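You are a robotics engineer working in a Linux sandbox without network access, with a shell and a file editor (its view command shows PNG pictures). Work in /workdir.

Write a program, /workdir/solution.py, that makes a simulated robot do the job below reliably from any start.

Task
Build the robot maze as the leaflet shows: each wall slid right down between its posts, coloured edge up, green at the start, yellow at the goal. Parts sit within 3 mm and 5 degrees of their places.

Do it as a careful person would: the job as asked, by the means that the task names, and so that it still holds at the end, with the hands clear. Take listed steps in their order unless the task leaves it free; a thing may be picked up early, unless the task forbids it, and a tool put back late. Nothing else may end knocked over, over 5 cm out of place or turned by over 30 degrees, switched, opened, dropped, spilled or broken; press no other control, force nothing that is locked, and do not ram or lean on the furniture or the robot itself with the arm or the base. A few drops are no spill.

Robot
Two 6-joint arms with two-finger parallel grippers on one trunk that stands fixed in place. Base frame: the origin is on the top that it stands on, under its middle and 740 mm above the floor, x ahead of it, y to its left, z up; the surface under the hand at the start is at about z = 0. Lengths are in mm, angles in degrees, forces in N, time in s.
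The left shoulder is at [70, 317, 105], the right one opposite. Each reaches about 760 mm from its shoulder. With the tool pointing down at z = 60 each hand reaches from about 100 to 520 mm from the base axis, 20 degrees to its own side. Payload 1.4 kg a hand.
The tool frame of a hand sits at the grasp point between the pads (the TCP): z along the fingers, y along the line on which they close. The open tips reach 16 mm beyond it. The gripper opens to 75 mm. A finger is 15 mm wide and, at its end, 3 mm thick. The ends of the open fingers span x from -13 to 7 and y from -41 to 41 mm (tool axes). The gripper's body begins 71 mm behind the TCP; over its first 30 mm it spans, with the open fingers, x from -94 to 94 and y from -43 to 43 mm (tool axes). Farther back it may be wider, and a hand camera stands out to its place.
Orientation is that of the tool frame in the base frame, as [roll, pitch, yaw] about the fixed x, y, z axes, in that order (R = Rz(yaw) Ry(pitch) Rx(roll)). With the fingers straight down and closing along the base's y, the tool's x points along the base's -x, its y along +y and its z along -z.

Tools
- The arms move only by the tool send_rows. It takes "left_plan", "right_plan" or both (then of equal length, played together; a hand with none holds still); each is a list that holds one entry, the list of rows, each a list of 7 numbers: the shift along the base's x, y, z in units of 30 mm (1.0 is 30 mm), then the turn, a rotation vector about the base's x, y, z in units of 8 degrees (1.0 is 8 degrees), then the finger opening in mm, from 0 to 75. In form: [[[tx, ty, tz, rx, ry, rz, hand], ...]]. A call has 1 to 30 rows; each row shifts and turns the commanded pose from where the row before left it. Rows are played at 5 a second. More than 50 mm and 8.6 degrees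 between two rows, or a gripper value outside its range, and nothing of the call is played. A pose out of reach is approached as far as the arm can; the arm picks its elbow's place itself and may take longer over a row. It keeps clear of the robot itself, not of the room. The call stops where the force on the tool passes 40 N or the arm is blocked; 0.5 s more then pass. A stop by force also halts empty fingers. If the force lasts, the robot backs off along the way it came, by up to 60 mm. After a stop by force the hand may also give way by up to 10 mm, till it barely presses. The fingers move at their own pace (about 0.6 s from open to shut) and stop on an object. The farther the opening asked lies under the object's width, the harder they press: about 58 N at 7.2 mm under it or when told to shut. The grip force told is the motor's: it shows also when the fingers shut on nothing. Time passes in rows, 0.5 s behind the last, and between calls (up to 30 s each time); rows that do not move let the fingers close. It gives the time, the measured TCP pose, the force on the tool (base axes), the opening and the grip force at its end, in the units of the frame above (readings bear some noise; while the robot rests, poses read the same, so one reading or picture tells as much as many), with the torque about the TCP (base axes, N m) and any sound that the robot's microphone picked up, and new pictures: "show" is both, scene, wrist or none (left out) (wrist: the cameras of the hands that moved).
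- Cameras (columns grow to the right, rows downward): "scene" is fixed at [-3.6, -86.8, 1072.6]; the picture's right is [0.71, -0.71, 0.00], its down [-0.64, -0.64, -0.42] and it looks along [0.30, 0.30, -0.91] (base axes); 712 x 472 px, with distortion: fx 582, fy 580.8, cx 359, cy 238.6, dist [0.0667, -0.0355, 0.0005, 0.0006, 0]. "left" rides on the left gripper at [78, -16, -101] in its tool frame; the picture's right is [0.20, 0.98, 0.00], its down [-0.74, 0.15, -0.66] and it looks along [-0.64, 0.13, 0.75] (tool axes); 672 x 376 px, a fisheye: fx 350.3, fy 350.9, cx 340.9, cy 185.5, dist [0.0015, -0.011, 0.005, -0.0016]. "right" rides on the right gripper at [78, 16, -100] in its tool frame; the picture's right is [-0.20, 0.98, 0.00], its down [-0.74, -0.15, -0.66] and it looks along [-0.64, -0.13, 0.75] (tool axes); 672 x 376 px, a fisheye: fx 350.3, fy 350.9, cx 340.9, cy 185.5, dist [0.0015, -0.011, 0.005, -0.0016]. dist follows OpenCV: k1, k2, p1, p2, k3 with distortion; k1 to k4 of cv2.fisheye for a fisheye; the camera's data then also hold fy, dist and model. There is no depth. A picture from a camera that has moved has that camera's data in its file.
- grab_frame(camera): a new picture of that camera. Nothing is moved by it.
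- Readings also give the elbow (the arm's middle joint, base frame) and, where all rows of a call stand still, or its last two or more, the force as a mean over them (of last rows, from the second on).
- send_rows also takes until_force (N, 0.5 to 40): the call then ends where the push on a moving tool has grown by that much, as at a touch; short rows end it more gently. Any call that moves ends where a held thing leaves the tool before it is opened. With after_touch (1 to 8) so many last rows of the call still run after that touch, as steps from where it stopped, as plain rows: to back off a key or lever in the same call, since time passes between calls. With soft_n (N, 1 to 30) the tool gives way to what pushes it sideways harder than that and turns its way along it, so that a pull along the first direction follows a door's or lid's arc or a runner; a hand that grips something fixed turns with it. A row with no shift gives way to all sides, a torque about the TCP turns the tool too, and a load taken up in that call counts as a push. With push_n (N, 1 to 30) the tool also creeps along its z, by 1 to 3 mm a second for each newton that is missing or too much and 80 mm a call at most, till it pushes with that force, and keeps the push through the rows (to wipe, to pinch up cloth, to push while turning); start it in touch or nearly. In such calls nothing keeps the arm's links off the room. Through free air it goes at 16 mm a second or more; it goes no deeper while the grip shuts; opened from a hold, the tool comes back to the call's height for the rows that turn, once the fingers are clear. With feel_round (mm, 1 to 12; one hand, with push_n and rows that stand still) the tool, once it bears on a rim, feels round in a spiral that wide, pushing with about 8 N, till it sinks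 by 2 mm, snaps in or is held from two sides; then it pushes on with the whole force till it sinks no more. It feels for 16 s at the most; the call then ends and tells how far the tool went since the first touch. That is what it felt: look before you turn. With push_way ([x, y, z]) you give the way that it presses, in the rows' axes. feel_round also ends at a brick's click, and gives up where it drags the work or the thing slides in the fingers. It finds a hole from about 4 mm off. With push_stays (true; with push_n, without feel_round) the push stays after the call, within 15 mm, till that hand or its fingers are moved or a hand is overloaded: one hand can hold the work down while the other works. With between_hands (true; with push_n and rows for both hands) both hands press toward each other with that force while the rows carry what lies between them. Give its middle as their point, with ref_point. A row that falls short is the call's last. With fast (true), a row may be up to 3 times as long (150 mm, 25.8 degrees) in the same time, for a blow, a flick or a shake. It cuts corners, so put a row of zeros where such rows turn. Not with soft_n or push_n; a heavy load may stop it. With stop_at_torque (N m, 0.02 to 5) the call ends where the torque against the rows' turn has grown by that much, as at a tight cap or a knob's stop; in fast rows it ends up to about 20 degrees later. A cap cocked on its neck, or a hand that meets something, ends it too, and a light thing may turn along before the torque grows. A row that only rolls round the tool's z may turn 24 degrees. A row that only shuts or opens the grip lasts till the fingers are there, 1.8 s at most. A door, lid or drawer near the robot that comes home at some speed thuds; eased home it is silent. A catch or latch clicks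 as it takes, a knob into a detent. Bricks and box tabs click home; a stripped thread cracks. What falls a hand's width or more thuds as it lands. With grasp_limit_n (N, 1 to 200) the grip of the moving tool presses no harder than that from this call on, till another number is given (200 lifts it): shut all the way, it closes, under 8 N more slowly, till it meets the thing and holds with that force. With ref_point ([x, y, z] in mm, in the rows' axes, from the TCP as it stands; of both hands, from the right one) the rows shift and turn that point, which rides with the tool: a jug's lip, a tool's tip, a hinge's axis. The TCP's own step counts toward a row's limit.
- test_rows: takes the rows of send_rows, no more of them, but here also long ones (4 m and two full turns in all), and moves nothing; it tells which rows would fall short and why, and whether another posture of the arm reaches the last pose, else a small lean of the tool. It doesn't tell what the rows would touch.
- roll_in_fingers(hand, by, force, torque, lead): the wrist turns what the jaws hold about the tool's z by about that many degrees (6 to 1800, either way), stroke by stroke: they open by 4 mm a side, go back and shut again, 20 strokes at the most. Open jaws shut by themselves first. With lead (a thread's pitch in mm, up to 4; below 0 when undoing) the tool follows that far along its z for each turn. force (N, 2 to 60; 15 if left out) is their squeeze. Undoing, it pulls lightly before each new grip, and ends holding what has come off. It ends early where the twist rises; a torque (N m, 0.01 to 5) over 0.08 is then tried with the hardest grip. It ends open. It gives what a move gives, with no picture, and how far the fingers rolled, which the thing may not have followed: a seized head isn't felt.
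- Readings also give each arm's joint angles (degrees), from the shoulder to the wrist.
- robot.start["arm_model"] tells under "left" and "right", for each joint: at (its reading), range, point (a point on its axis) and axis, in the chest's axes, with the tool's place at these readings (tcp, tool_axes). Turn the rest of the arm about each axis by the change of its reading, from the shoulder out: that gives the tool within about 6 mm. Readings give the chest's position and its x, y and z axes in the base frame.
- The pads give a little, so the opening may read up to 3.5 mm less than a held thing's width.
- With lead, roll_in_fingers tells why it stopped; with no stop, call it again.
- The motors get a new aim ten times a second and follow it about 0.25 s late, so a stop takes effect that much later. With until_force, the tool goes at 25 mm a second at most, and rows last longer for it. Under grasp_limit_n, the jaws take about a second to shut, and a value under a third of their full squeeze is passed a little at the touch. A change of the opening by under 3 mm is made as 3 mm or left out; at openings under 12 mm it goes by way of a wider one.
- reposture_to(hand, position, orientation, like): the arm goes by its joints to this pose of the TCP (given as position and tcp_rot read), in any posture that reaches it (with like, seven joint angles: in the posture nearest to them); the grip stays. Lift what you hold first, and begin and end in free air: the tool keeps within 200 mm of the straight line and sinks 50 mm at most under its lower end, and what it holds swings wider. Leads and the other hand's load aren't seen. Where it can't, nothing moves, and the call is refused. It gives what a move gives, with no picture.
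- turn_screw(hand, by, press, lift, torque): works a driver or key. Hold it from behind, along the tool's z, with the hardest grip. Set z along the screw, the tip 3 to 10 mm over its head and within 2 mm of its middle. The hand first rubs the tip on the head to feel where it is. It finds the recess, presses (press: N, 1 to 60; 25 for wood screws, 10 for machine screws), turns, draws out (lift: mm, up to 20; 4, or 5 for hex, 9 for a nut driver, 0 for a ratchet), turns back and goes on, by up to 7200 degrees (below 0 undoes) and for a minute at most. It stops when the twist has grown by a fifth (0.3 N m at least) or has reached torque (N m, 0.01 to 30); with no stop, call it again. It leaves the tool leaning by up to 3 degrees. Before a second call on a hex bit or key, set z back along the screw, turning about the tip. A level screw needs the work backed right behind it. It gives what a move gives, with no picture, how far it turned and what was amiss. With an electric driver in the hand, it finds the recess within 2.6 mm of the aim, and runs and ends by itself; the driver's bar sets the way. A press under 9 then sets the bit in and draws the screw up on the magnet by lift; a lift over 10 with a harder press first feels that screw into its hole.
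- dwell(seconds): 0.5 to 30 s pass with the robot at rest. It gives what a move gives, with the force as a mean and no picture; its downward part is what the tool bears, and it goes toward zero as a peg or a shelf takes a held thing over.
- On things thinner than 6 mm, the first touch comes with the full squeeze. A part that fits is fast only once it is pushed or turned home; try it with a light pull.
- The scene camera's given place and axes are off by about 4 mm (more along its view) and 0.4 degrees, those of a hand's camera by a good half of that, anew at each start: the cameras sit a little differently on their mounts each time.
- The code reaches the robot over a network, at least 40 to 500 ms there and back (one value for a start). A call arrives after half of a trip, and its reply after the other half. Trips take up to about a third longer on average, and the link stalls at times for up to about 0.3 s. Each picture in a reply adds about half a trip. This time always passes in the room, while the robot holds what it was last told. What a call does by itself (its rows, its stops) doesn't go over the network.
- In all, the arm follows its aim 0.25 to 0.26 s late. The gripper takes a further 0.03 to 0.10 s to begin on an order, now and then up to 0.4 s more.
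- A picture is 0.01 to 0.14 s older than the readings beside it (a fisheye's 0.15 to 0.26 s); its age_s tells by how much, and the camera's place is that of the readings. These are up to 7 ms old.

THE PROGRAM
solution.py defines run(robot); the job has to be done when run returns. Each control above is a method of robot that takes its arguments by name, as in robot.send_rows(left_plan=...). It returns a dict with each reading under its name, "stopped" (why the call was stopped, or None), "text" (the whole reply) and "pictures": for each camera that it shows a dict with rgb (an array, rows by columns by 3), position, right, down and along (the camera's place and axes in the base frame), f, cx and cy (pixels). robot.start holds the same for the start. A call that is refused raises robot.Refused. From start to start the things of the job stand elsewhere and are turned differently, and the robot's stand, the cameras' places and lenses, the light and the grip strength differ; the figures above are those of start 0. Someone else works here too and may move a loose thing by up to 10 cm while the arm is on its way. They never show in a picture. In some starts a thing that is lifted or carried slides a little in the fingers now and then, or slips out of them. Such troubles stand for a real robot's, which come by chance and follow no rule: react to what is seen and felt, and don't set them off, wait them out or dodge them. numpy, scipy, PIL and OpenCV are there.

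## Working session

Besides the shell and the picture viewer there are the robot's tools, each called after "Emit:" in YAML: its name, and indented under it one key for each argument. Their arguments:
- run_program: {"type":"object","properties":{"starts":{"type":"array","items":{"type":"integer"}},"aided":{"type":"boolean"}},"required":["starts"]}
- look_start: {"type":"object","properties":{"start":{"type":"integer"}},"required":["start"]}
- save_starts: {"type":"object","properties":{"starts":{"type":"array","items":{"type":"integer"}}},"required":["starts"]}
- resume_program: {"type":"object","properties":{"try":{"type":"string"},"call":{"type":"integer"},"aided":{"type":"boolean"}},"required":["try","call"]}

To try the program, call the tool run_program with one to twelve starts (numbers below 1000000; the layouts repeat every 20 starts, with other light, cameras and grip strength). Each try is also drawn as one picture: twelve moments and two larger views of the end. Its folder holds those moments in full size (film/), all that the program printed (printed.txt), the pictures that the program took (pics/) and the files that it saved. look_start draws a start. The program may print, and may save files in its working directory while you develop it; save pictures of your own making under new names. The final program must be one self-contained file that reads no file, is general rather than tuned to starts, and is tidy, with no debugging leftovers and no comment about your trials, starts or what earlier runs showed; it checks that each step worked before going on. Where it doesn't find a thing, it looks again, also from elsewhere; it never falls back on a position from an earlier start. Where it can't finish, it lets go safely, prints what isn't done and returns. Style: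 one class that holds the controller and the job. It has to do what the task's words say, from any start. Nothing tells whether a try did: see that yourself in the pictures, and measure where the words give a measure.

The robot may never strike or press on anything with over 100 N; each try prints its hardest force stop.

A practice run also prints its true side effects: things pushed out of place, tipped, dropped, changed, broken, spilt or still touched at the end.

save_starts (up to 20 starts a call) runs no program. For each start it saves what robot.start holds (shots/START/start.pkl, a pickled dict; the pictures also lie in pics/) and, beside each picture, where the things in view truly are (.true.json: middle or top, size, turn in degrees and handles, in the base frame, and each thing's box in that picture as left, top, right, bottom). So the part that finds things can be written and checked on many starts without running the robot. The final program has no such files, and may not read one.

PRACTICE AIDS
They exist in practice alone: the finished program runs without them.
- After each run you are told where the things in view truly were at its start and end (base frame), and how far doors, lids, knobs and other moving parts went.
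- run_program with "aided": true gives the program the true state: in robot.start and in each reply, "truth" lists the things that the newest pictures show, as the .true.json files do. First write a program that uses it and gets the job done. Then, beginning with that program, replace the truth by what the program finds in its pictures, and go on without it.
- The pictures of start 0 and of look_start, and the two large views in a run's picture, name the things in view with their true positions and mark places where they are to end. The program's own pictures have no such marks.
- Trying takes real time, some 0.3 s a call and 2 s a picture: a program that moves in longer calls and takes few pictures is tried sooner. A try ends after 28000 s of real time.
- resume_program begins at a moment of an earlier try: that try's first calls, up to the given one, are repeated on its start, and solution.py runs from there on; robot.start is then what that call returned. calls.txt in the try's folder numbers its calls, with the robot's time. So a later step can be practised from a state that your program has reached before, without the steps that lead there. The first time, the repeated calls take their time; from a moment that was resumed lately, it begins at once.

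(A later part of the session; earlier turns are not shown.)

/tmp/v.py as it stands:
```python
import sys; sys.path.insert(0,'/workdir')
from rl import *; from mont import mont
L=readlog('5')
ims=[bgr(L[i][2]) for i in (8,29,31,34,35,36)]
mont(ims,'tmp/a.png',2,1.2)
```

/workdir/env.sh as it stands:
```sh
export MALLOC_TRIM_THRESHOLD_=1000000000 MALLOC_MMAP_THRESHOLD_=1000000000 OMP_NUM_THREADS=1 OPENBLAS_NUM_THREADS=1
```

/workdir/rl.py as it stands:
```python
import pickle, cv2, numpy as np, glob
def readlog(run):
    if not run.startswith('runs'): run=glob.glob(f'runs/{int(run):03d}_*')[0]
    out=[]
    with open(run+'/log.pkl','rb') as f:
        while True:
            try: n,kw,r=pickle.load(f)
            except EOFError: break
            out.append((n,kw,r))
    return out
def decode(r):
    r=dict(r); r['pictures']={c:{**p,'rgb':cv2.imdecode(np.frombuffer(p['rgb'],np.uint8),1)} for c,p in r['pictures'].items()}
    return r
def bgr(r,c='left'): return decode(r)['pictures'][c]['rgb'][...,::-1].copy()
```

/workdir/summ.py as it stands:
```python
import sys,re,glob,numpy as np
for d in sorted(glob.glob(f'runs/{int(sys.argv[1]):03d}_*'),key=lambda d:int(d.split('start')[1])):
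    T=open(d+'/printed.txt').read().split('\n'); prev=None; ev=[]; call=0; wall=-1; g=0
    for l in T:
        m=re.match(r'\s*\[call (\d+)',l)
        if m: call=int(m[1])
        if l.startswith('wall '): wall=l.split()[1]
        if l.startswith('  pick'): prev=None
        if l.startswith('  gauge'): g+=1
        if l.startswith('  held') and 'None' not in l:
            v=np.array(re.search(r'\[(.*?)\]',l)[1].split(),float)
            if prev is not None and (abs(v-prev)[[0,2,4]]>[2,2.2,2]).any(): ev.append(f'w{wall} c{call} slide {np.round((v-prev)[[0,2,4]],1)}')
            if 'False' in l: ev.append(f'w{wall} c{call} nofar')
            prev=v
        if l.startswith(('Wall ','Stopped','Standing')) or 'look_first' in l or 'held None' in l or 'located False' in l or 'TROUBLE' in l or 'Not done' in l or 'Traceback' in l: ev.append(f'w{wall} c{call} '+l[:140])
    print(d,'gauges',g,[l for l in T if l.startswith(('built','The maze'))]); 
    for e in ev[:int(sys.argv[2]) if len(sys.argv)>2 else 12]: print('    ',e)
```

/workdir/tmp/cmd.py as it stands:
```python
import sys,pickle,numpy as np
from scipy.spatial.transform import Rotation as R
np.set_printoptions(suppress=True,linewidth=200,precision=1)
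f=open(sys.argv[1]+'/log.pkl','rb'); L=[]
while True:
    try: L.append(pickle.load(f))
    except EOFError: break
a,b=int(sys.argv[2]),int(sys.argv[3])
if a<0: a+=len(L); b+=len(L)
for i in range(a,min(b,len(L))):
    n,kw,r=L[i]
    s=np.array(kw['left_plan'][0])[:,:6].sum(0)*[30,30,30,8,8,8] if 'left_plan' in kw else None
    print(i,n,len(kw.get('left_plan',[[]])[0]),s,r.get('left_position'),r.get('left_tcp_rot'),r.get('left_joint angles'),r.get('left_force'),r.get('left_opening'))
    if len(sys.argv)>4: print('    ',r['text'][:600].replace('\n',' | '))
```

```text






























































































































































































































































































































































































































































































































































































































































































































































































































































































































































































































































































































































































































































































































































































































































































































































































































































































































































































































































































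











































































































































































































































































































































































































































































































real 268 cpu 31

start 40: the program ran to its end; ended at 384 s after 168 calls; force stops 0; side effects: none; picture: runs/014_start40/film.png
truly, at the start (base frame, mm): red-topped wall middle [238.0, 506.0, 23.0], turned -90.0 degrees; red-topped wall middle [284.0, 54.0, 23.0], turned -90.0 degrees; red-topped wall middle [330.0, 506.0, 23.0], turned -90.0 degrees; red-topped wall middle [376.0, 54.0, 23.0], turned -90.0 degrees; yellow-topped wall middle [284.0, 506.0, 23.0], turned -90.0 degrees; green-topped wall middle [330.0, 54.0, 23.0], turned -90.0 degrees; red-topped wall middle [395.0, 473.0, 23.0], turned 98.0 degrees; red-topped wall middle [422.0, 506.0, 23.0], turned -90.0 degrees; red-topped wall middle [238.0, 54.0, 23.0], turned -90.0 degrees; red-topped wall middle [422.0, 54.0, 23.0], turned -90.0 degrees; red scrap tray middle [315.0, -185.0, 13.0], turned -90.0 degrees; new servo middle [275.0, -470.0, 24.0], turned -82.0 degrees; leaflet middle [587.0, -450.0, 133.0], turned -90.0 degrees; burnt servo middle [405.0, -565.0, 24.0], turned -102.0 degrees; scanner head middle [284.0, -565.0, 19.0], turned -75.0 degrees
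truly, at the end (base frame, mm): red-topped wall middle [240.0, 280.0, 28.0], turned 90.0 degrees; red-topped wall middle [285.0, 145.0, 28.0], turned 0.0 degrees; red-topped wall middle [285.0, 325.0, 28.0], turned -180.0 degrees; red-topped wall middle [375.0, 235.0, 28.0], turned 0.0 degrees; yellow-topped wall middle [420.0, 190.0, 28.0], turned 90.0 degrees; green-topped wall middle [285.0, 415.0, 28.0], turned 0.0 degrees; red-topped wall middle [375.0, 415.0, 28.0], turned 0.0 degrees; red-topped wall middle [420.0, 370.0, 28.0], turned -90.0 degrees; red-topped wall middle [240.0, 190.0, 28.0], turned -90.0 degrees; red-topped wall middle [420.0, 280.0, 28.0], turned -89.0 degrees; red scrap tray middle [315.0, -185.0, 13.0], turned -90.0 degrees; new servo middle [275.0, -470.0, 24.0], turned -82.0 degrees; leaflet middle [587.0, -450.0, 133.0], turned -90.0 degrees; burnt servo middle [405.0, -565.0, 24.0], turned -102.0 degrees; scanner head middle [284.0, -565.0, 19.0], turned -75.0 degrees



































































































































































































































































































































































































































































































































































































































































































































































































































































































































































































































































































































































































































































































































































































































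
















































































































































































































































































































































































































































































































































































































































































































































































































































































































































































































































































































































real 283 cpu 33

start 41: the program ran to its end; ended at 432 s after 159 calls; force stops 0; side effects: none; picture: runs/014_start41/film.png
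truly, at the start (base frame, mm): red-topped wall middle [238.0, 506.0, 23.0], turned -90.0 degrees; red-topped wall middle [284.0, 54.0, 23.0], turned -90.0 degrees; red-topped wall middle [330.0, 506.0, 23.0], turned -90.0 degrees; red-topped wall middle [376.0, 54.0, 23.0], turned -90.0 degrees; yellow-topped wall middle [284.0, 506.0, 23.0], turned -90.0 degrees; green-topped wall middle [330.0, 54.0, 23.0], turned -90.0 degrees; red-topped wall middle [376.0, 506.0, 23.0], turned -90.0 degrees; red-topped wall middle [422.0, 506.0, 23.0], turned -90.0 degrees; red-topped wall middle [238.0, 54.0, 23.0], turned -90.0 degrees; red-topped wall middle [422.0, 54.0, 23.0], turned -90.0 degrees; red scrap tray middle [315.0, -185.0, 13.0], turned -90.0 degrees; new servo middle [275.0, -470.0, 24.0], turned -82.0 degrees; leaflet middle [587.0, -450.0, 133.0], turned -90.0 degrees; burnt servo middle [405.0, -565.0, 24.0], turned -102.0 degrees; scanner head middle [284.0, -565.0, 19.0], turned -75.0 degrees
truly, at the end (base frame, mm): red-topped wall middle [240.0, 280.0, 28.0], turned 90.0 degrees; red-topped wall middle [285.0, 145.0, 28.0], turned 0.0 degrees; red-topped wall middle [285.0, 325.0, 28.0], turned -180.0 degrees; red-topped wall middle [375.0, 235.0, 28.0], turned 0.0 degrees; yellow-topped wall middle [420.0, 190.0, 28.0], turned 90.0 degrees; green-topped wall middle [285.0, 415.0, 28.0], turned 0.0 degrees; red-topped wall middle [375.0, 415.0, 28.0], turned -180.0 degrees; red-topped wall middle [420.0, 370.0, 28.0], turned -90.0 degrees; red-topped wall middle [240.0, 190.0, 28.0], turned -90.0 degrees; red-topped wall middle [420.0, 280.0, 28.0], turned -90.0 degrees; red scrap tray middle [315.0, -185.0, 13.0], turned -90.0 degrees; new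 servo middle [275.0, -470.0, 24.0], turned -82.0 degrees; leaflet middle [587.0, -450.0, 133.0], turned -90.0 degrees; burnt servo middle [405.0, -565.0, 24.0], turned -102.0 degrees; scanner head middle [284.0, -565.0, 19.0], turned -75.0 degrees







































































































































































































































































































































































































































































































































































































































































































































































































































































































































































































































































































































































































































































































































































































































































































































































































































































































































































































































































































































































































































































































































































































































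












































































































































































































































































































































real 265 cpu 30

start 42: the program ran to its end; ended at 413 s after 161 calls; force stops 0; side effects: none; picture: runs/014_start42/film.png
truly, at the start (base frame, mm): red-topped wall middle [238.0, 506.0, 23.0], turned -90.0 degrees; red-topped wall middle [284.0, 54.0, 23.0], turned -90.0 degrees; red-topped wall middle [330.0, 506.0, 23.0], turned -90.0 degrees; red-topped wall middle [376.0, 54.0, 23.0], turned -90.0 degrees; yellow-topped wall middle [284.0, 506.0, 23.0], turned -90.0 degrees; green-topped wall middle [330.0, 54.0, 23.0], turned -90.0 degrees; red-topped wall middle [376.0, 506.0, 23.0], turned -90.0 degrees; red-topped wall middle [422.0, 506.0, 23.0], turned -90.0 degrees; red-topped wall middle [238.0, 54.0, 23.0], turned -90.0 degrees; red-topped wall middle [422.0, 54.0, 23.0], turned -90.0 degrees; red scrap tray middle [315.0, -185.0, 13.0], turned -90.0 degrees; new servo middle [275.0, -470.0, 24.0], turned -82.0 degrees; leaflet middle [587.0, -450.0, 133.0], turned -90.0 degrees; burnt servo middle [405.0, -565.0, 24.0], turned -102.0 degrees; scanner head middle [284.0, -565.0, 19.0], turned -75.0 degrees
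truly, at the end (base frame, mm): red-topped wall middle [240.0, 280.0, 28.0], turned 90.0 degrees; red-topped wall middle [285.0, 145.0, 28.0], turned 0.0 degrees; red-topped wall middle [285.0, 325.0, 28.0], turned -180.0 degrees; red-topped wall middle [375.0, 235.0, 28.0], turned 0.0 degrees; yellow-topped wall middle [420.0, 190.0, 28.0], turned 90.0 degrees; green-topped wall middle [285.0, 415.0, 28.0], turned 0.0 degrees; red-topped wall middle [375.0, 415.0, 28.0], turned -180.0 degrees; red-topped wall middle [420.0, 370.0, 28.0], turned -90.0 degrees; red-topped wall middle [240.0, 190.0, 28.0], turned -90.0 degrees; red-topped wall middle [420.0, 280.0, 28.0], turned -90.0 degrees; red scrap tray middle [315.0, -185.0, 13.0], turned -90.0 degrees; new servo middle [275.0, -470.0, 24.0], turned -82.0 degrees; leaflet middle [587.0, -450.0, 133.0], turned -90.0 degrees; burnt servo middle [405.0, -565.0, 24.0], turned -102.0 degrees; scanner head middle [284.0, -565.0, 19.0], turned -75.0 degrees
































































































































































































































































































































































































































































































































































































































































































































































































































































































































































































































































































































































































































































































































































































































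



















































































































































































































































































































































































































































































































































































































































































































































































































































































































































































































































































































































real 273 cpu 30

start 43: the program ran to its end; ended at 379 s after 154 calls; force stops 0; side effects: none; picture: runs/014_start43/film.png
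truly, at the start (base frame, mm): red-topped wall middle [188.0, 506.0, 23.0], turned -90.0 degrees; red-topped wall middle [234.0, 54.0, 23.0], turned -90.0 degrees; red-topped wall middle [280.0, 506.0, 23.0], turned -90.0 degrees; red-topped wall middle [326.0, 54.0, 23.0], turned -90.0 degrees; yellow-topped wall middle [234.0, 506.0, 23.0], turned -90.0 degrees; green-topped wall middle [280.0, 54.0, 23.0], turned -90.0 degrees; red-topped wall middle [326.0, 506.0, 23.0], turned -90.0 degrees; red-topped wall middle [372.0, 506.0, 23.0], turned -90.0 degrees; red-topped wall middle [188.0, 54.0, 23.0], turned -90.0 degrees; red-topped wall middle [372.0, 54.0, 23.0], turned -90.0 degrees; leaflet middle [537.0, -450.0, 133.0], turned -90.0 degrees; red scrap tray middle [265.0, -185.0, 13.0], turned -90.0 degrees; new servo middle [225.0, -470.0, 24.0], turned -82.0 degrees; burnt servo middle [355.0, -565.0, 24.0], turned -102.0 degrees; scanner head middle [234.0, -565.0, 19.0], turned -75.0 degrees
truly, at the end (base frame, mm): red-topped wall middle [235.0, 325.0, 28.0], turned 180.0 degrees; red-topped wall middle [235.0, 145.0, 28.0], turned 0.0 degrees; red-topped wall middle [325.0, 415.0, 28.0], turned -180.0 degrees; red-topped wall middle [325.0, 235.0, 28.0], turned 0.0 degrees; yellow-topped wall middle [370.0, 190.0, 28.0], turned 90.0 degrees; green-topped wall middle [235.0, 415.0, 28.0], turned 0.0 degrees; red-topped wall middle [370.0, 370.0, 28.0], turned -90.0 degrees; red-topped wall middle [370.0, 280.0, 28.0], turned 90.0 degrees; red-topped wall middle [190.0, 280.0, 28.0], turned -90.0 degrees; red-topped wall middle [190.0, 190.0, 28.0], turned -90.0 degrees; leaflet middle [537.0, -450.0, 133.0], turned -90.0 degrees; red scrap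 tray middle [265.0, -185.0, 13.0], turned -90.0 degrees; new servo middle [225.0, -470.0, 24.0], turned -82.0 degrees; burnt servo middle [355.0, -565.0, 24.0], turned -102.0 degrees; scanner head middle [234.0, -565.0, 19.0], turned -75.0 degrees







































































































































































































































































































































































































































































































































































































































































































































































































































































































































































































































































































































































































































































































































































































































































































































































































































































































































































































































































































































































































































































































































































































































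












































































































































































































































































































































real 254 cpu 29

start 44: the program ran to its end; ended at 354 s after 158 calls; force stops 0; side effects: none; picture: runs/014_start44/film.png
truly, at the start (base frame, mm): red-topped wall middle [238.0, 506.0, 23.0], turned -90.0 degrees; red-topped wall middle [284.0, 54.0, 23.0], turned -90.0 degrees; red-topped wall middle [330.0, 506.0, 23.0], turned -90.0 degrees; red-topped wall middle [376.0, 54.0, 23.0], turned -90.0 degrees; yellow-topped wall middle [284.0, 506.0, 23.0], turned -90.0 degrees; green-topped wall middle [330.0, 54.0, 23.0], turned -90.0 degrees; red-topped wall middle [376.0, 506.0, 23.0], turned -90.0 degrees; red-topped wall middle [422.0, 506.0, 23.0], turned -90.0 degrees; red-topped wall middle [238.0, 54.0, 23.0], turned -90.0 degrees; red-topped wall middle [422.0, 54.0, 23.0], turned -90.0 degrees; red scrap tray middle [315.0, -185.0, 13.0], turned -90.0 degrees; new servo middle [275.0, -470.0, 24.0], turned -82.0 degrees; leaflet middle [587.0, -450.0, 133.0], turned -90.0 degrees; burnt servo middle [405.0, -565.0, 24.0], turned -102.0 degrees; scanner head middle [284.0, -565.0, 19.0], turned -75.0 degrees
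truly, at the end (base frame, mm): red-topped wall middle [240.0, 280.0, 28.0], turned 90.0 degrees; red-topped wall middle [285.0, 145.0, 28.0], turned 0.0 degrees; red-topped wall middle [285.0, 325.0, 28.0], turned -180.0 degrees; red-topped wall middle [375.0, 235.0, 28.0], turned 0.0 degrees; yellow-topped wall middle [420.0, 190.0, 28.0], turned 90.0 degrees; green-topped wall middle [285.0, 415.0, 28.0], turned 0.0 degrees; red-topped wall middle [375.0, 415.0, 28.0], turned -180.0 degrees; red-topped wall middle [420.0, 370.0, 28.0], turned -90.0 degrees; red-topped wall middle [240.0, 190.0, 28.0], turned -90.0 degrees; red-topped wall middle [420.0, 280.0, 28.0], turned -90.0 degrees; red scrap tray middle [315.0, -185.0, 13.0], turned -90.0 degrees; new servo middle [275.0, -470.0, 24.0], turned -82.0 degrees; leaflet middle [587.0, -450.0, 133.0], turned -90.0 degrees; burnt servo middle [405.0, -565.0, 24.0], turned -102.0 degrees; scanner head middle [284.0, -565.0, 19.0], turned -75.0 degrees
































































































































































































































































































































































































































































































































































































































































































































































































































































































































































































































































































































































































































































































































































































































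



















































































































































































































































































































































































































































































































































































































































































































































































































































































































































































































































































































































real 243 cpu 29

start 45: the program ran to its end; ended at 1038 s after 396 calls; force stops 0; side effects: none; picture: runs/014_start45/film.png
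truly, at the start (base frame, mm): red-topped wall middle [238.0, 506.0, 23.0], turned -90.0 degrees; red-topped wall middle [284.0, 54.0, 23.0], turned -90.0 degrees; red-topped wall middle [330.0, 506.0, 23.0], turned -90.0 degrees; red-topped wall middle [376.0, 54.0, 23.0], turned -90.0 degrees; yellow-topped wall middle [284.0, 506.0, 23.0], turned -90.0 degrees; green-topped wall middle [330.0, 54.0, 23.0], turned -90.0 degrees; red-topped wall middle [376.0, 506.0, 23.0], turned -90.0 degrees; red-topped wall middle [422.0, 506.0, 23.0], turned -90.0 degrees; red-topped wall middle [238.0, 54.0, 23.0], turned -90.0 degrees; red-topped wall middle [422.0, 54.0, 23.0], turned -90.0 degrees; red scrap tray middle [315.0, -185.0, 13.0], turned -90.0 degrees; new servo middle [275.0, -470.0, 24.0], turned -82.0 degrees; leaflet middle [587.0, -450.0, 133.0], turned -90.0 degrees; burnt servo middle [405.0, -565.0, 24.0], turned -102.0 degrees; scanner head middle [284.0, -565.0, 19.0], turned -75.0 degrees
truly, at the end (base frame, mm): red-topped wall middle [239.0, 508.0, 23.0], turned -90.0 degrees; red-topped wall middle [285.0, 145.0, 28.0], turned 0.0 degrees; red-topped wall middle [330.0, 509.0, 23.0], turned -89.0 degrees; red-topped wall middle [375.0, 235.0, 28.0], turned 0.0 degrees; yellow-topped wall middle [420.0, 190.0, 28.0], turned 90.0 degrees; green-topped wall middle [265.0, 356.0, 16.0], turned -31.0 degrees; red-topped wall middle [375.0, 415.0, 28.0], turned -180.0 degrees; red-topped wall middle [420.0, 370.0, 28.0], turned -90.0 degrees; red-topped wall middle [240.0, 190.0, 28.0], turned -90.0 degrees; red-topped wall middle [420.0, 280.0, 28.0], turned -90.0 degrees; red scrap tray middle [315.0, -185.0, 13.0], turned -90.0 degrees;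 new servo middle [275.0, -470.0, 24.0], turned -82.0 degrees; leaflet middle [587.0, -450.0, 133.0], turned -90.0 degrees; burnt servo middle [405.0, -565.0, 24.0], turned -102.0 degrees; scanner head middle [284.0, -565.0, 19.0], turned -75.0 degrees



































































































































































































































































































































































































































































































































































































































































































































































































































































































































































































































































































































































































































































































































































































































































































































































































































































































































































































































































































































































































































































































































































































































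
















































































































































































































































































































































real 677 cpu 97

start 46: the program ran to its end; ended at 424 s after 156 calls; force stops 0; side effects: none; picture: runs/014_start46/film.png
truly, at the start (base frame, mm): red-topped wall middle [238.0, 506.0, 23.0], turned -90.0 degrees; red-topped wall middle [284.0, 54.0, 23.0], turned -90.0 degrees; red-topped wall middle [330.0, 506.0, 23.0], turned -90.0 degrees; red-topped wall middle [376.0, 54.0, 23.0], turned -90.0 degrees; yellow-topped wall middle [284.0, 506.0, 23.0], turned -90.0 degrees; green-topped wall middle [330.0, 54.0, 23.0], turned -90.0 degrees; red-topped wall middle [376.0, 506.0, 23.0], turned -90.0 degrees; red-topped wall middle [422.0, 506.0, 23.0], turned -90.0 degrees; red-topped wall middle [238.0, 54.0, 23.0], turned -90.0 degrees; red-topped wall middle [422.0, 54.0, 23.0], turned -90.0 degrees; red scrap tray middle [315.0, -185.0, 13.0], turned -90.0 degrees; new servo middle [275.0, -470.0, 24.0], turned -82.0 degrees; leaflet middle [587.0, -450.0, 133.0], turned -90.0 degrees; burnt servo middle [405.0, -565.0, 24.0], turned -102.0 degrees; scanner head middle [284.0, -565.0, 19.0], turned -75.0 degrees
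truly, at the end (base frame, mm): red-topped wall middle [285.0, 325.0, 28.0], turned -179.0 degrees; red-topped wall middle [285.0, 145.0, 28.0], turned 0.0 degrees; red-topped wall middle [375.0, 415.0, 28.0], turned -180.0 degrees; red-topped wall middle [375.0, 235.0, 28.0], turned 0.0 degrees; yellow-topped wall middle [420.0, 190.0, 28.0], turned 90.0 degrees; green-topped wall middle [285.0, 415.0, 28.0], turned 0.0 degrees; red-topped wall middle [420.0, 370.0, 28.0], turned -90.0 degrees; red-topped wall middle [420.0, 280.0, 28.0], turned 90.0 degrees; red-topped wall middle [240.0, 280.0, 28.0], turned -90.0 degrees; red-topped wall middle [240.0, 190.0, 28.0], turned -90.0 degrees; red scrap tray middle [315.0, -185.0, 13.0], turned -90.0 degrees; new servo middle [275.0, -470.0, 24.0], turned -82.0 degrees; leaflet middle [587.0, -450.0, 133.0], turned -90.0 degrees; burnt servo middle [405.0, -565.0, 24.0], turned -102.0 degrees; scanner head middle [284.0, -565.0, 19.0], turned -75.0 degrees
































































































































































































































































































































































































































































































































































































































































































































































































































































































































































































































































































































































































































































































































































































































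



















































































































































































































































































































































































































































































































































































































































































































































































































































































































































































































































































































































real 263 cpu 30

start 47: the program ran to its end; ended at 384 s after 162 calls; force stops 0; side effects: none; picture: runs/014_start47/film.png
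truly, at the start (base frame, mm): red-topped wall middle [238.0, 506.0, 23.0], turned -90.0 degrees; red-topped wall middle [284.0, 54.0, 23.0], turned -90.0 degrees; red-topped wall middle [330.0, 506.0, 23.0], turned -90.0 degrees; red-topped wall middle [376.0, 54.0, 23.0], turned -90.0 degrees; yellow-topped wall middle [284.0, 506.0, 23.0], turned -90.0 degrees; green-topped wall middle [330.0, 54.0, 23.0], turned -90.0 degrees; red-topped wall middle [376.0, 506.0, 23.0], turned -90.0 degrees; red-topped wall middle [422.0, 506.0, 23.0], turned -90.0 degrees; red-topped wall middle [238.0, 54.0, 23.0], turned -90.0 degrees; red-topped wall middle [422.0, 54.0, 23.0], turned -90.0 degrees; red scrap tray middle [315.0, -185.0, 13.0], turned -90.0 degrees; new servo middle [275.0, -470.0, 24.0], turned -82.0 degrees; leaflet middle [587.0, -450.0, 133.0], turned -90.0 degrees; burnt servo middle [405.0, -565.0, 24.0], turned -102.0 degrees; scanner head middle [284.0, -565.0, 19.0], turned -75.0 degrees
truly, at the end (base frame, mm): red-topped wall middle [285.0, 325.0, 28.0], turned -180.0 degrees; red-topped wall middle [285.0, 145.0, 28.0], turned 0.0 degrees; red-topped wall middle [375.0, 415.0, 28.0], turned -179.0 degrees; red-topped wall middle [375.0, 235.0, 28.0], turned 0.0 degrees; yellow-topped wall middle [420.0, 190.0, 28.0], turned 90.0 degrees; green-topped wall middle [285.0, 415.0, 28.0], turned 0.0 degrees; red-topped wall middle [420.0, 370.0, 28.0], turned -90.0 degrees; red-topped wall middle [420.0, 280.0, 28.0], turned 90.0 degrees; red-topped wall middle [240.0, 280.0, 28.0], turned -90.0 degrees; red-topped wall middle [240.0, 190.0, 28.0], turned -90.0 degrees; red scrap tray middle [315.0, -185.0, 13.0], turned -90.0 degrees; new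 servo middle [275.0, -470.0, 24.0], turned -82.0 degrees; leaflet middle [587.0, -450.0, 133.0], turned -90.0 degrees; burnt servo middle [405.0, -565.0, 24.0], turned -102.0 degrees; scanner head middle [284.0, -565.0, 19.0], turned -75.0 degrees







































































































































































































































































































































































































































































































































































































































































































































































































































































































































































































































































































































































































































































































































































































































































































































































































































































































































































































































































































































































































































































































































































































































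












































































































































































































































































































































real 258 cpu 30

start 48: the program ran to its end; ended at 372 s after 162 calls; force stops 0; side effects: none; picture: runs/014_start48/film.png
truly, at the start (base frame, mm): red-topped wall middle [238.0, 506.0, 23.0], turned -90.0 degrees; red-topped wall middle [284.0, 54.0, 23.0], turned -90.0 degrees; red-topped wall middle [330.0, 506.0, 23.0], turned -90.0 degrees; red-topped wall middle [376.0, 54.0, 23.0], turned -90.0 degrees; yellow-topped wall middle [284.0, 506.0, 23.0], turned -90.0 degrees; green-topped wall middle [330.0, 54.0, 23.0], turned -90.0 degrees; red-topped wall middle [376.0, 506.0, 23.0], turned -90.0 degrees; red-topped wall middle [422.0, 506.0, 23.0], turned -90.0 degrees; red-topped wall middle [238.0, 54.0, 23.0], turned -90.0 degrees; red-topped wall middle [422.0, 54.0, 23.0], turned -90.0 degrees; red scrap tray middle [315.0, -185.0, 13.0], turned -90.0 degrees; new servo middle [275.0, -470.0, 24.0], turned -82.0 degrees; leaflet middle [587.0, -450.0, 133.0], turned -90.0 degrees; burnt servo middle [405.0, -565.0, 24.0], turned -102.0 degrees; scanner head middle [284.0, -565.0, 19.0], turned -75.0 degrees
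truly, at the end (base frame, mm): red-topped wall middle [285.0, 325.0, 28.0], turned -180.0 degrees; red-topped wall middle [285.0, 145.0, 28.0], turned 0.0 degrees; red-topped wall middle [375.0, 415.0, 28.0], turned -179.0 degrees; red-topped wall middle [375.0, 235.0, 28.0], turned 1.0 degrees; yellow-topped wall middle [420.0, 190.0, 28.0], turned 90.0 degrees; green-topped wall middle [285.0, 415.0, 28.0], turned 0.0 degrees; red-topped wall middle [420.0, 370.0, 28.0], turned -90.0 degrees; red-topped wall middle [420.0, 280.0, 28.0], turned 90.0 degrees; red-topped wall middle [240.0, 280.0, 28.0], turned -89.0 degrees; red-topped wall middle [240.0, 190.0, 28.0], turned -90.0 degrees; red scrap tray middle [315.0, -185.0, 13.0], turned -90.0 degrees; new servo middle [275.0, -470.0, 24.0], turned -82.0 degrees; leaflet middle [587.0, -450.0, 133.0], turned -90.0 degrees; burnt servo middle [405.0, -565.0, 24.0], turned -102.0 degrees; scanner head middle [284.0, -565.0, 19.0], turned -75.0 degrees
































































































































































































































































































































































































































































































































































































































































































































































































































































































































































































































































































































































































































































































































































































































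



















































































































































































































































































































































































































































































































































































































































































































































































































































































































































































































































































































































real 264 cpu 31
```

```bash
cd /workdir && source env.sh && sed -i "s/    print('\\\\n'\*2600)/    print(' '*2600)/" devtail.py && tail -3 devtail.py && python3 summ.py 14 50 | cut -c1-170
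```

```text
    _run(_Proxy(robot))
    print(' '*2600)
    print('real', round(_tm.time() - t), 'cpu', round(_tm.process_time() - c))
runs/014_start37 gauges 43 ['The maze is built.']
runs/014_start38 gauges 61 ['The maze is built.']
     w0 c16 Wall 1: the wall did not enter its grooves.
     w1 c35 slide [-1.1  4.4 -0.8]
runs/014_start39 gauges 47 ['The maze is built.']
     w0 c11 slide [-0.8  4.9 -3.2]
     w7 c118 slide [ 0.3  2.3 -2.2]
runs/014_start40 gauges 53 ['The maze is built.']
     w3 c62 Wall 4: the wall did not enter its grooves.
     w5 c94 slide [-0.1  4.2 -1.3]
     w7 c125 slide [-0.3  3.2 -1.5]
runs/014_start41 gauges 47 ['The maze is built.']
runs/014_start42 gauges 50 ['The maze is built.']
runs/014_start43 gauges 41 ['The maze is built.']
runs/014_start44 gauges 42 ['The maze is built.']
     w3 c62   located False 0.65 133 [ 0.35 -1.16 -2.46  0.54  1.69 -1.73]
     w3 c62 Wall 4: the board could not be made out.
runs/014_start45 gauges 147 []
     w3 c57 slide [-0.2  4.1 -2.8]
     w4 c74 Wall 5: stopped in row 14 (left hand): the held thing left the tool; the commanded pose is now the measured one.
     w4 c89 Wall 5: no standing green wall was found.
     w5 c103 Wall 6: the wall did not go right down.
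     w5 c112 Wall 6: the wall did not go right down.
     w5 c120 Wall 6: the wall did not go right down.
     w5 c131 Wall 6: the wall did not go right down.
     w5 c135 slide [-0.1  1.9 -2.5]
     w5 c141 Wall 6: the wall did not go right down.
     w5 c152 Wall 6: the wall did not go right down.
     w8 c203   located False 0.64 125 [ 4.01 12.32  2.92  0.64  0.18  0.85]
     w8 c203 Wall 9: the board or the held wall could not be made out.
     w8 c208   located False 0.7 108 [ 4.16 12.41  2.53  0.63  0.24  0.89]
     w8 c208 Wall 9: the board or the held wall could not be made out.
     w8 c212   located False 0.69 107 [ 4.11 12.41  2.41  0.63  0.23  0.89]
     w8 c212 Wall 9: the board or the held wall could not be made out.
     w8 c216 slide [-0.3  2.8 -0.9]
     w8 c217 slide [-0.2  1.1 -2. ]
     w8 c219   located False 0.66 103 [ 4.36 12.31  2.7   0.64  0.11  0.88]
     w8 c219 Wall 9: the board or the held wall could not be made out.
     w8 c223 slide [-1.   3.9 -2.8]
     w8 c225   located False 0.68 106 [ 4.76 12.22  2.79  0.64  0.01  0.88]
     w8 c225 Wall 9: the board or the held wall could not be made out.
     w8 c231   located False 0.62 96 [ 4.78 12.15  3.1   0.65 -0.05  0.85]
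     w8 c231 Wall 9: the board or the held wall could not be made out.
     w4 c256 wall 4 t 661.3 {'look_first': True}
     w4 c267 Wall 5: no standing green wall was found.
     w5 c267 wall 5 t 692.3 {'look_first': True}
     w5 c282 Wall 6: the wall did not go right down.
     w5 c290 Wall 6: the wall did not go right down.
     w5 c298 Wall 6: the wall did not go right down.
     w5 c309 Wall 6: the wall did not go right down.
     w5 c313 slide [-0.2  3.3 -2.5]
     w5 c320 Wall 6: the wall did not go right down.
     w5 c330 Wall 6: the wall did not go right down.
     w8 c337 wall 8 t 866.4 {'look_first': True}
     w8 c353   located False 0.67 145 [ 4.15 12.25  2.94  0.61  0.18  0.88]
     w8 c353 Wall 9: the board or the held wall could not be made out.
     w8 c358   located False 0.68 105 [ 4.18 12.27  2.48  0.64  0.19  0.89]
     w8 c358 Wall 9: the board or the held wall could not be made out.
     w8 c362   located False 0.68 102 [ 4.19 12.29  2.51  0.65  0.19  0.89]
     w8 c362 Wall 9: the board or the held wall could not be made out.
     w8 c370   located False 0.67 144 [ 4.16 12.2   2.71  0.62  0.14  0.88]
     w8 c370 Wall 9: the board or the held wall could not be made out.
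     w8 c377   located False 0.7 111 [ 4.21 12.3   2.48  0.62  0.18  0.89]
     w8 c377 Wall 9: the board or the held wall could not be made out.
     w8 c385   located False 0.63 122 [ 4.17 12.2   2.58  0.64  0.12  0.88]
     w8 c385 Wall 9: the board or the held wall could not be made out.
     w8 c396 Not done: the green wall at (-45, 135) of step 3; the red wall at (-45, 45) of step 4; the red wall at (-90, 0) of step 6.
runs/014_start46 gauges 43 ['The maze is built.']
     w7 c117 nofar
runs/014_start47 gauges 47 ['The maze is built.']
runs/014_start48 gauges 50 ['The maze is built.']
```

View /workdir/runs/014_start45/film.png

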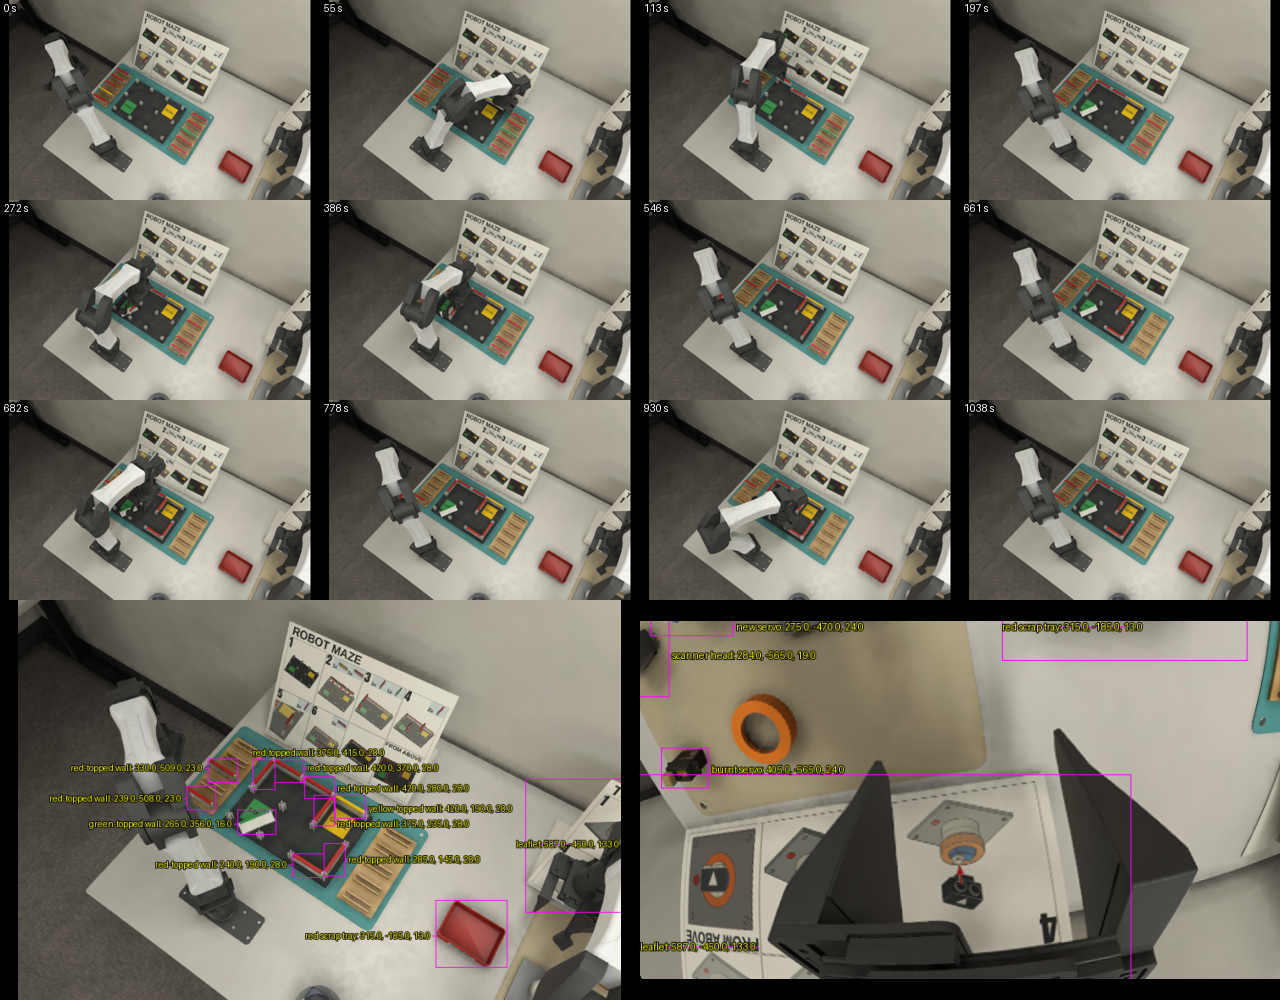

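```bash
cd /workdir && source env.sh && python3 tmp/cmd.py runs/014_start45 66 80 | cut -c1-220; grep -n "^wall 4" -A32 runs/014_start45/printed.txt | head -50 | cut -c1-200; cat v.py; python3 - <<'EOF'
from rl import *
import numpy as np
np.set_printoptions(suppress=True,precision=1,linewidth=200)
L=readlog('runs/014_start45')
print(L[74][2]['text'])
r=np.array(L[74][1]['left_plan'][0])[:,:6]*[30,30,30,8,8,8]
p=np.array(L[73][2]['left_position'])
print(np.c_[np.cumsum(r[:,:3],0)+p,np.cumsum(r[:,3:],0)])
EOF
```

```text
66 send_rows 5 [-0. -0. 45.  0. -0. -0.] [376.6, 415.2, 77.3] [179.8, -5.2, -179.9] [-17.0, 28.9, 0.0, 80.2, 75.8, 91.7, -16.8] [-0.1, -0.1, -2.2] 22.2
67 send_rows 23 [ -49.2 -358.     3.4   -2.1   -4.   -91.1] [331.1, 57.9, 91.3] [179.6, 1.1, 88.7] [46.5, 26.3, 0.0, 79.6, 73.0, 89.5, -44.8] [1.7, 0.4, 2.7] 34.4
68 send_rows 9 [ -2.6 -12.7 -31.7   0.2   0.4   0.3] [328.1, 44.3, 59.8] [179.9, 1.0, 89.3] [48.0, 29.2, 0.0, 82.5, 67.6, 89.4, -42.7] [-1.2, 0.7, 1.2] 26.2
69 send_rows 10 [-0.1  2.6  2.2  0.   0.2 -0.1] [327.2, 47.3, 62.2] [-179.9, 0.9, 89.0] [47.8, 28.6, 0.0, 82.9, 67.9, 89.3, -43.2] [1.2, 0.6, 1.1] 26.2
70 send_rows 4 [  0.8  -1.2 -20.8  -0.1  -0.    0.2] [328.7, 45.1, 41.1] [180.0, 0.9, 89.1] [47.9, 29.9, 0.0, 85.6, 63.8, 89.3, -43.1] [0.5, -0.2, 2.1] 26.2
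71 send_rows 1 [-0.   0.  -5.7 -0.  -0.  -0. ] [328.1, 45.0, 35.4] [-179.9, 0.8, 89.0] [47.9, 30.3, 0.0, 86.5, 62.7, 89.3, -43.1] [0.9, -0.4, 2.2] 26.2
72 send_rows 4 [ 0.  0.  0.  0. -0.  0.] [328.1, 45.7, 34.1] [-180.0, 0.7, 89.3] [47.9, 30.3, 0.0, 86.8, 62.4, 89.5, -42.8] [-0.3, 0.2, 1.8] 7.2
73 send_rows 5 [-0.  0. 45. -0. -0. -0.] [327.2, 47.6, 67.2] [-179.0, -0.5, 89.3] [47.9, 30.1, 0.0, 79.7, 71.3, 89.6, -42.8] [0.0, -0.1, -2.2] 7.2
74 send_rows 23 [-38.8 369.8   5.8  -1.    1.9  89.6] [285.9, 415.7, 99.4] [-179.4, 1.3, 176.8] [-23.4, 4.0, 0.0, 106.1, 69.1, 88.9, -26.6] [1.0, -0.1, 1.1] 0.0
75 send_rows 2 [ 0.  0.  0. -0. -0. -0.] [285.9, 415.5, 99.4] [-179.4, 1.3, 176.8] [-23.4, 3.9, 0.0, 106.1, 69.1, 88.9, -26.6] [1.2, 0.4, 0.8] 19.9
76 send_rows 1 [-0.  -0.   5.6  0.  -0.  -0. ] [283.6, 414.6, 101.2] [-179.1, 0.7, 176.8] [-23.4, 3.9, 0.0, 105.8, 70.0, 88.9, -26.6] [-1.1, -0.1, -3.3] 19.9
77 send_rows 15 [-92.1 127.2  17.9  -0.6   0.6  32. ] [194.0, 542.5, 126.5] [-179.3, 1.4, -151.1] [-57.5, 8.6, 0.0, 94.8, 75.8, 88.8, -28.5] [-1.9, 0.1, 1.5] 34.0
78 grab_frame 0 None None None None None None
79 send_rows 15 [  84.9 -126.7  -13.5    0.8    1.2  -30. ] [278.8, 416.4, 112.6] [-179.7, 0.1, 178.7] [-23.9, 3.4, 0.0, 103.9, 72.7, 89.7, -25.2] [-1.1, 0.8, 1.8] 34.0
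115:wall 4 t 168.5 {}
116-   [call 67 send_rows t=174.2]
117-  pick green [332.6  57.9  22.7   0.   -0.   89.9] moved 2.4 room 42
118-   [call 68 send_rows t=177.1]
119-  refit [332.   59.7  25.2   0.   -0.  -89.9] 0.87 141
120-   [call 69 send_rows t=180.0]
121-  refit [332.   59.   24.7   0.1   0.  -89.9] 0.85 134
122-   [call 73 send_rows t=186.2]
123-  held [ 0.66 -0.4  13.39 -0.   -0.89  0.38] 0.87 96 True
124-  grip 7.2 58.5
125-   [call 74 send_rows t=190.5]
126-Wall 5: stopped in row 14 (left hand): the held thing left the tool; the commanded pose is now the measured one.
127-   [call 77 send_rows t=196.6]
128-   [call 78 grab_frame t=None]
129-  board [333.3 286.3  12.   -0.    0.   -0.3] [np.float64(0.9), np.float64(0.9)]
130-  walls [('r', 334, 513, 90), ('r', 241, 513, 89), ('r', 378, 59, 90), ('r', 285, 59, 90), ('r', 239, 59, 90)]
131-   [call 79 send_rows t=201.2]
132-  in place left None 0.01
133-   [call 80 send_rows t=206.4]
134-   [call 81 grab_frame t=None]
135-  walls [('r', 333, 513, 90), ('r', 378, 59, 90), ('r', 285, 59, 90), ('r', 239, 59, 90)]
136-   [call 82 send_rows t=212.6]
137-   [call 83 grab_frame t=None]
138-  walls [('r', 334, 513, 90), ('r', 241, 513, 90), ('r', 286, 59, 90), ('r', 239, 59, 90)]
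139-   [call 84 send_rows t=217.6]
140-   [call 85 grab_frame t=None]
141-  walls [('r', 378, 59, 90), ('r', 285, 59, 90), ('r', 239, 59, 90)]
142-   [call 86 send_rows t=222.9]
143-   [call 87 grab_frame t=None]
144-  walls [('r', 378, 59, 90), ('r', 285, 59, 90), ('r', 239, 59, 90)]
145-   [call 88 send_rows t=229.2]
146-   [call 89 grab_frame t=None]
147-  walls [('r', 334, 513, 90), ('r', 241, 513, 90), ('r', 378, 59, 90), ('r', 285, 59, 90), ('r', 239, 59, 90)]
--
461:wall 4 t 661.3 {'look_first': True}
462-   [call 257 send_rows t=665.6]
463-  in place left None 0.03
464-   [call 258 send_rows t=670.3]
465-   [call 259 grab_frame t=None]
466-  walls [('r', 334, 515, 90)]
467-   [call 260 send_rows t=676.5]
468-   [call 261 grab_frame t=None]
469-  walls [('r', 334, 515, 90), ('r', 242, 515, 90)]
470-   [call 262 send_rows t=681.4]
471-   [call 263 grab_frame t=None]
472-  walls []
473-   [call 264 send_rows t=686.3]
474-   [call 265 grab_frame t=None]
475-  walls []
476-   [call 266 send_rows t=692.3]
import sys; from rl import *; from mont import mont
run=sys.argv[1]; L=readlog(run)
crop=eval(sys.argv[3]) if len(sys.argv)>3 else None
sc=float(sys.argv[4]) if len(sys.argv)>4 else 1
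cols=int(sys.argv[5]) if len(sys.argv)>5 else 2
L=[l for l in L if l[0]!='test_rows']
ims=[]
for t in sys.argv[2].split(','):
    i=int(t); r=L[i][2]
    for c in r['pictures']:
        im=bgr(r,c)
        if crop: im=im[crop[1]:crop[3],crop[0]:crop[2]].copy()
        im=cv2.resize(im,None,fx=sc,fy=sc,interpolation=cv2.INTER_CUBIC)
        cv2.putText(im,t,(3,14),0,.5,(0,255,255),1); ims.append(im)
mont(ims,'tmp/a.png',cols,1)
time: 190.5
left_position: [285.9, 415.7, 99.4]
left_tcp_rot: [-179.4, 1.3, 176.8]
left_force: [1.0, -0.1, 1.1]
left_torque: [-0.01, -0.02, 0.03]
left_opening: 0.0
left_gripper_force: 41.8
left_joint angles: [-23.4, 4.0, 0.0, 106.1, 69.1, 88.9, -26.6]
left_elbow: [94.8, 314.9, 368.1]
right_position: [397.9, -294.6, 124.7]
right_tcp_rot: [179.5, -0.7, 179.9]
right_force: [0.2, 0.1, 0.0]
right_torque: [-0.01, 0.02, -0.02]
right_opening: 75.0
right_gripper_force: 0.0
right_joint angles: [0.6, 25.5, 0.0, 73.5, 81.8, 89.5, 0.7]
right_elbow: [193.0, -299.0, 343.0]
left joints allow a turn about the tool's z of: [90.0, -150.0]
chest position: [0.2, 0.1, 105.1]
chest axes: [[1.0, 0.0, 0.0], [0.0, 1.0, 0.0], [0.0, 0.0, 1.0]]
stopped in row 14 (left hand): the held thing left the tool; the commanded pose is now the measured one
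[[327.2  47.6  79.3  -0.   -0.   -0. ]
 [327.2  47.6  91.5  -0.   -0.   -0. ]
 [324.   78.8  91.7  -0.1   0.1   7.4]
 [320.8 109.9  91.9  -0.3   0.1  14.9]
 [317.6 141.1  92.1  -0.4   0.1  22.3]
 [314.4 172.2  92.3  -0.6   0.1  29.8]
 [311.2 203.4  92.5  -0.7   0.1  37.2]
 [308.  234.5  92.8  -0.9   0.   44.6]
 [304.8 265.7  93.   -1.   -0.   52.1]
 [301.6 296.9  93.2  -1.1  -0.1  59.5]
 [298.4 328.   93.4  -1.3  -0.2  67. ]
 [295.2 359.2  93.6  -1.4  -0.3  74.4]
 [292.  390.3  93.8  -1.5  -0.4  81.8]
 [288.8 421.5  94.   -1.5  -0.6  89.3]
 [288.8 421.5  94.   -1.5  -0.6  89.3]
 [288.8 421.5  94.   -1.5  -0.6  89.3]
 [288.9 420.3  87.7  -1.4   0.2  89.4]
 [288.8 419.3  82.4  -1.3   0.8  89.5]
 [288.7 418.5  78.3  -1.1   1.3  89.5]
 [288.5 417.8  75.1  -1.1   1.6  89.6]
 [288.4 417.4  73.   -1.    1.9  89.6]
 [288.4 417.4  73.   -1.    1.9  89.6]
 [288.4 417.4  73.   -1.    1.9  89.6]]
```

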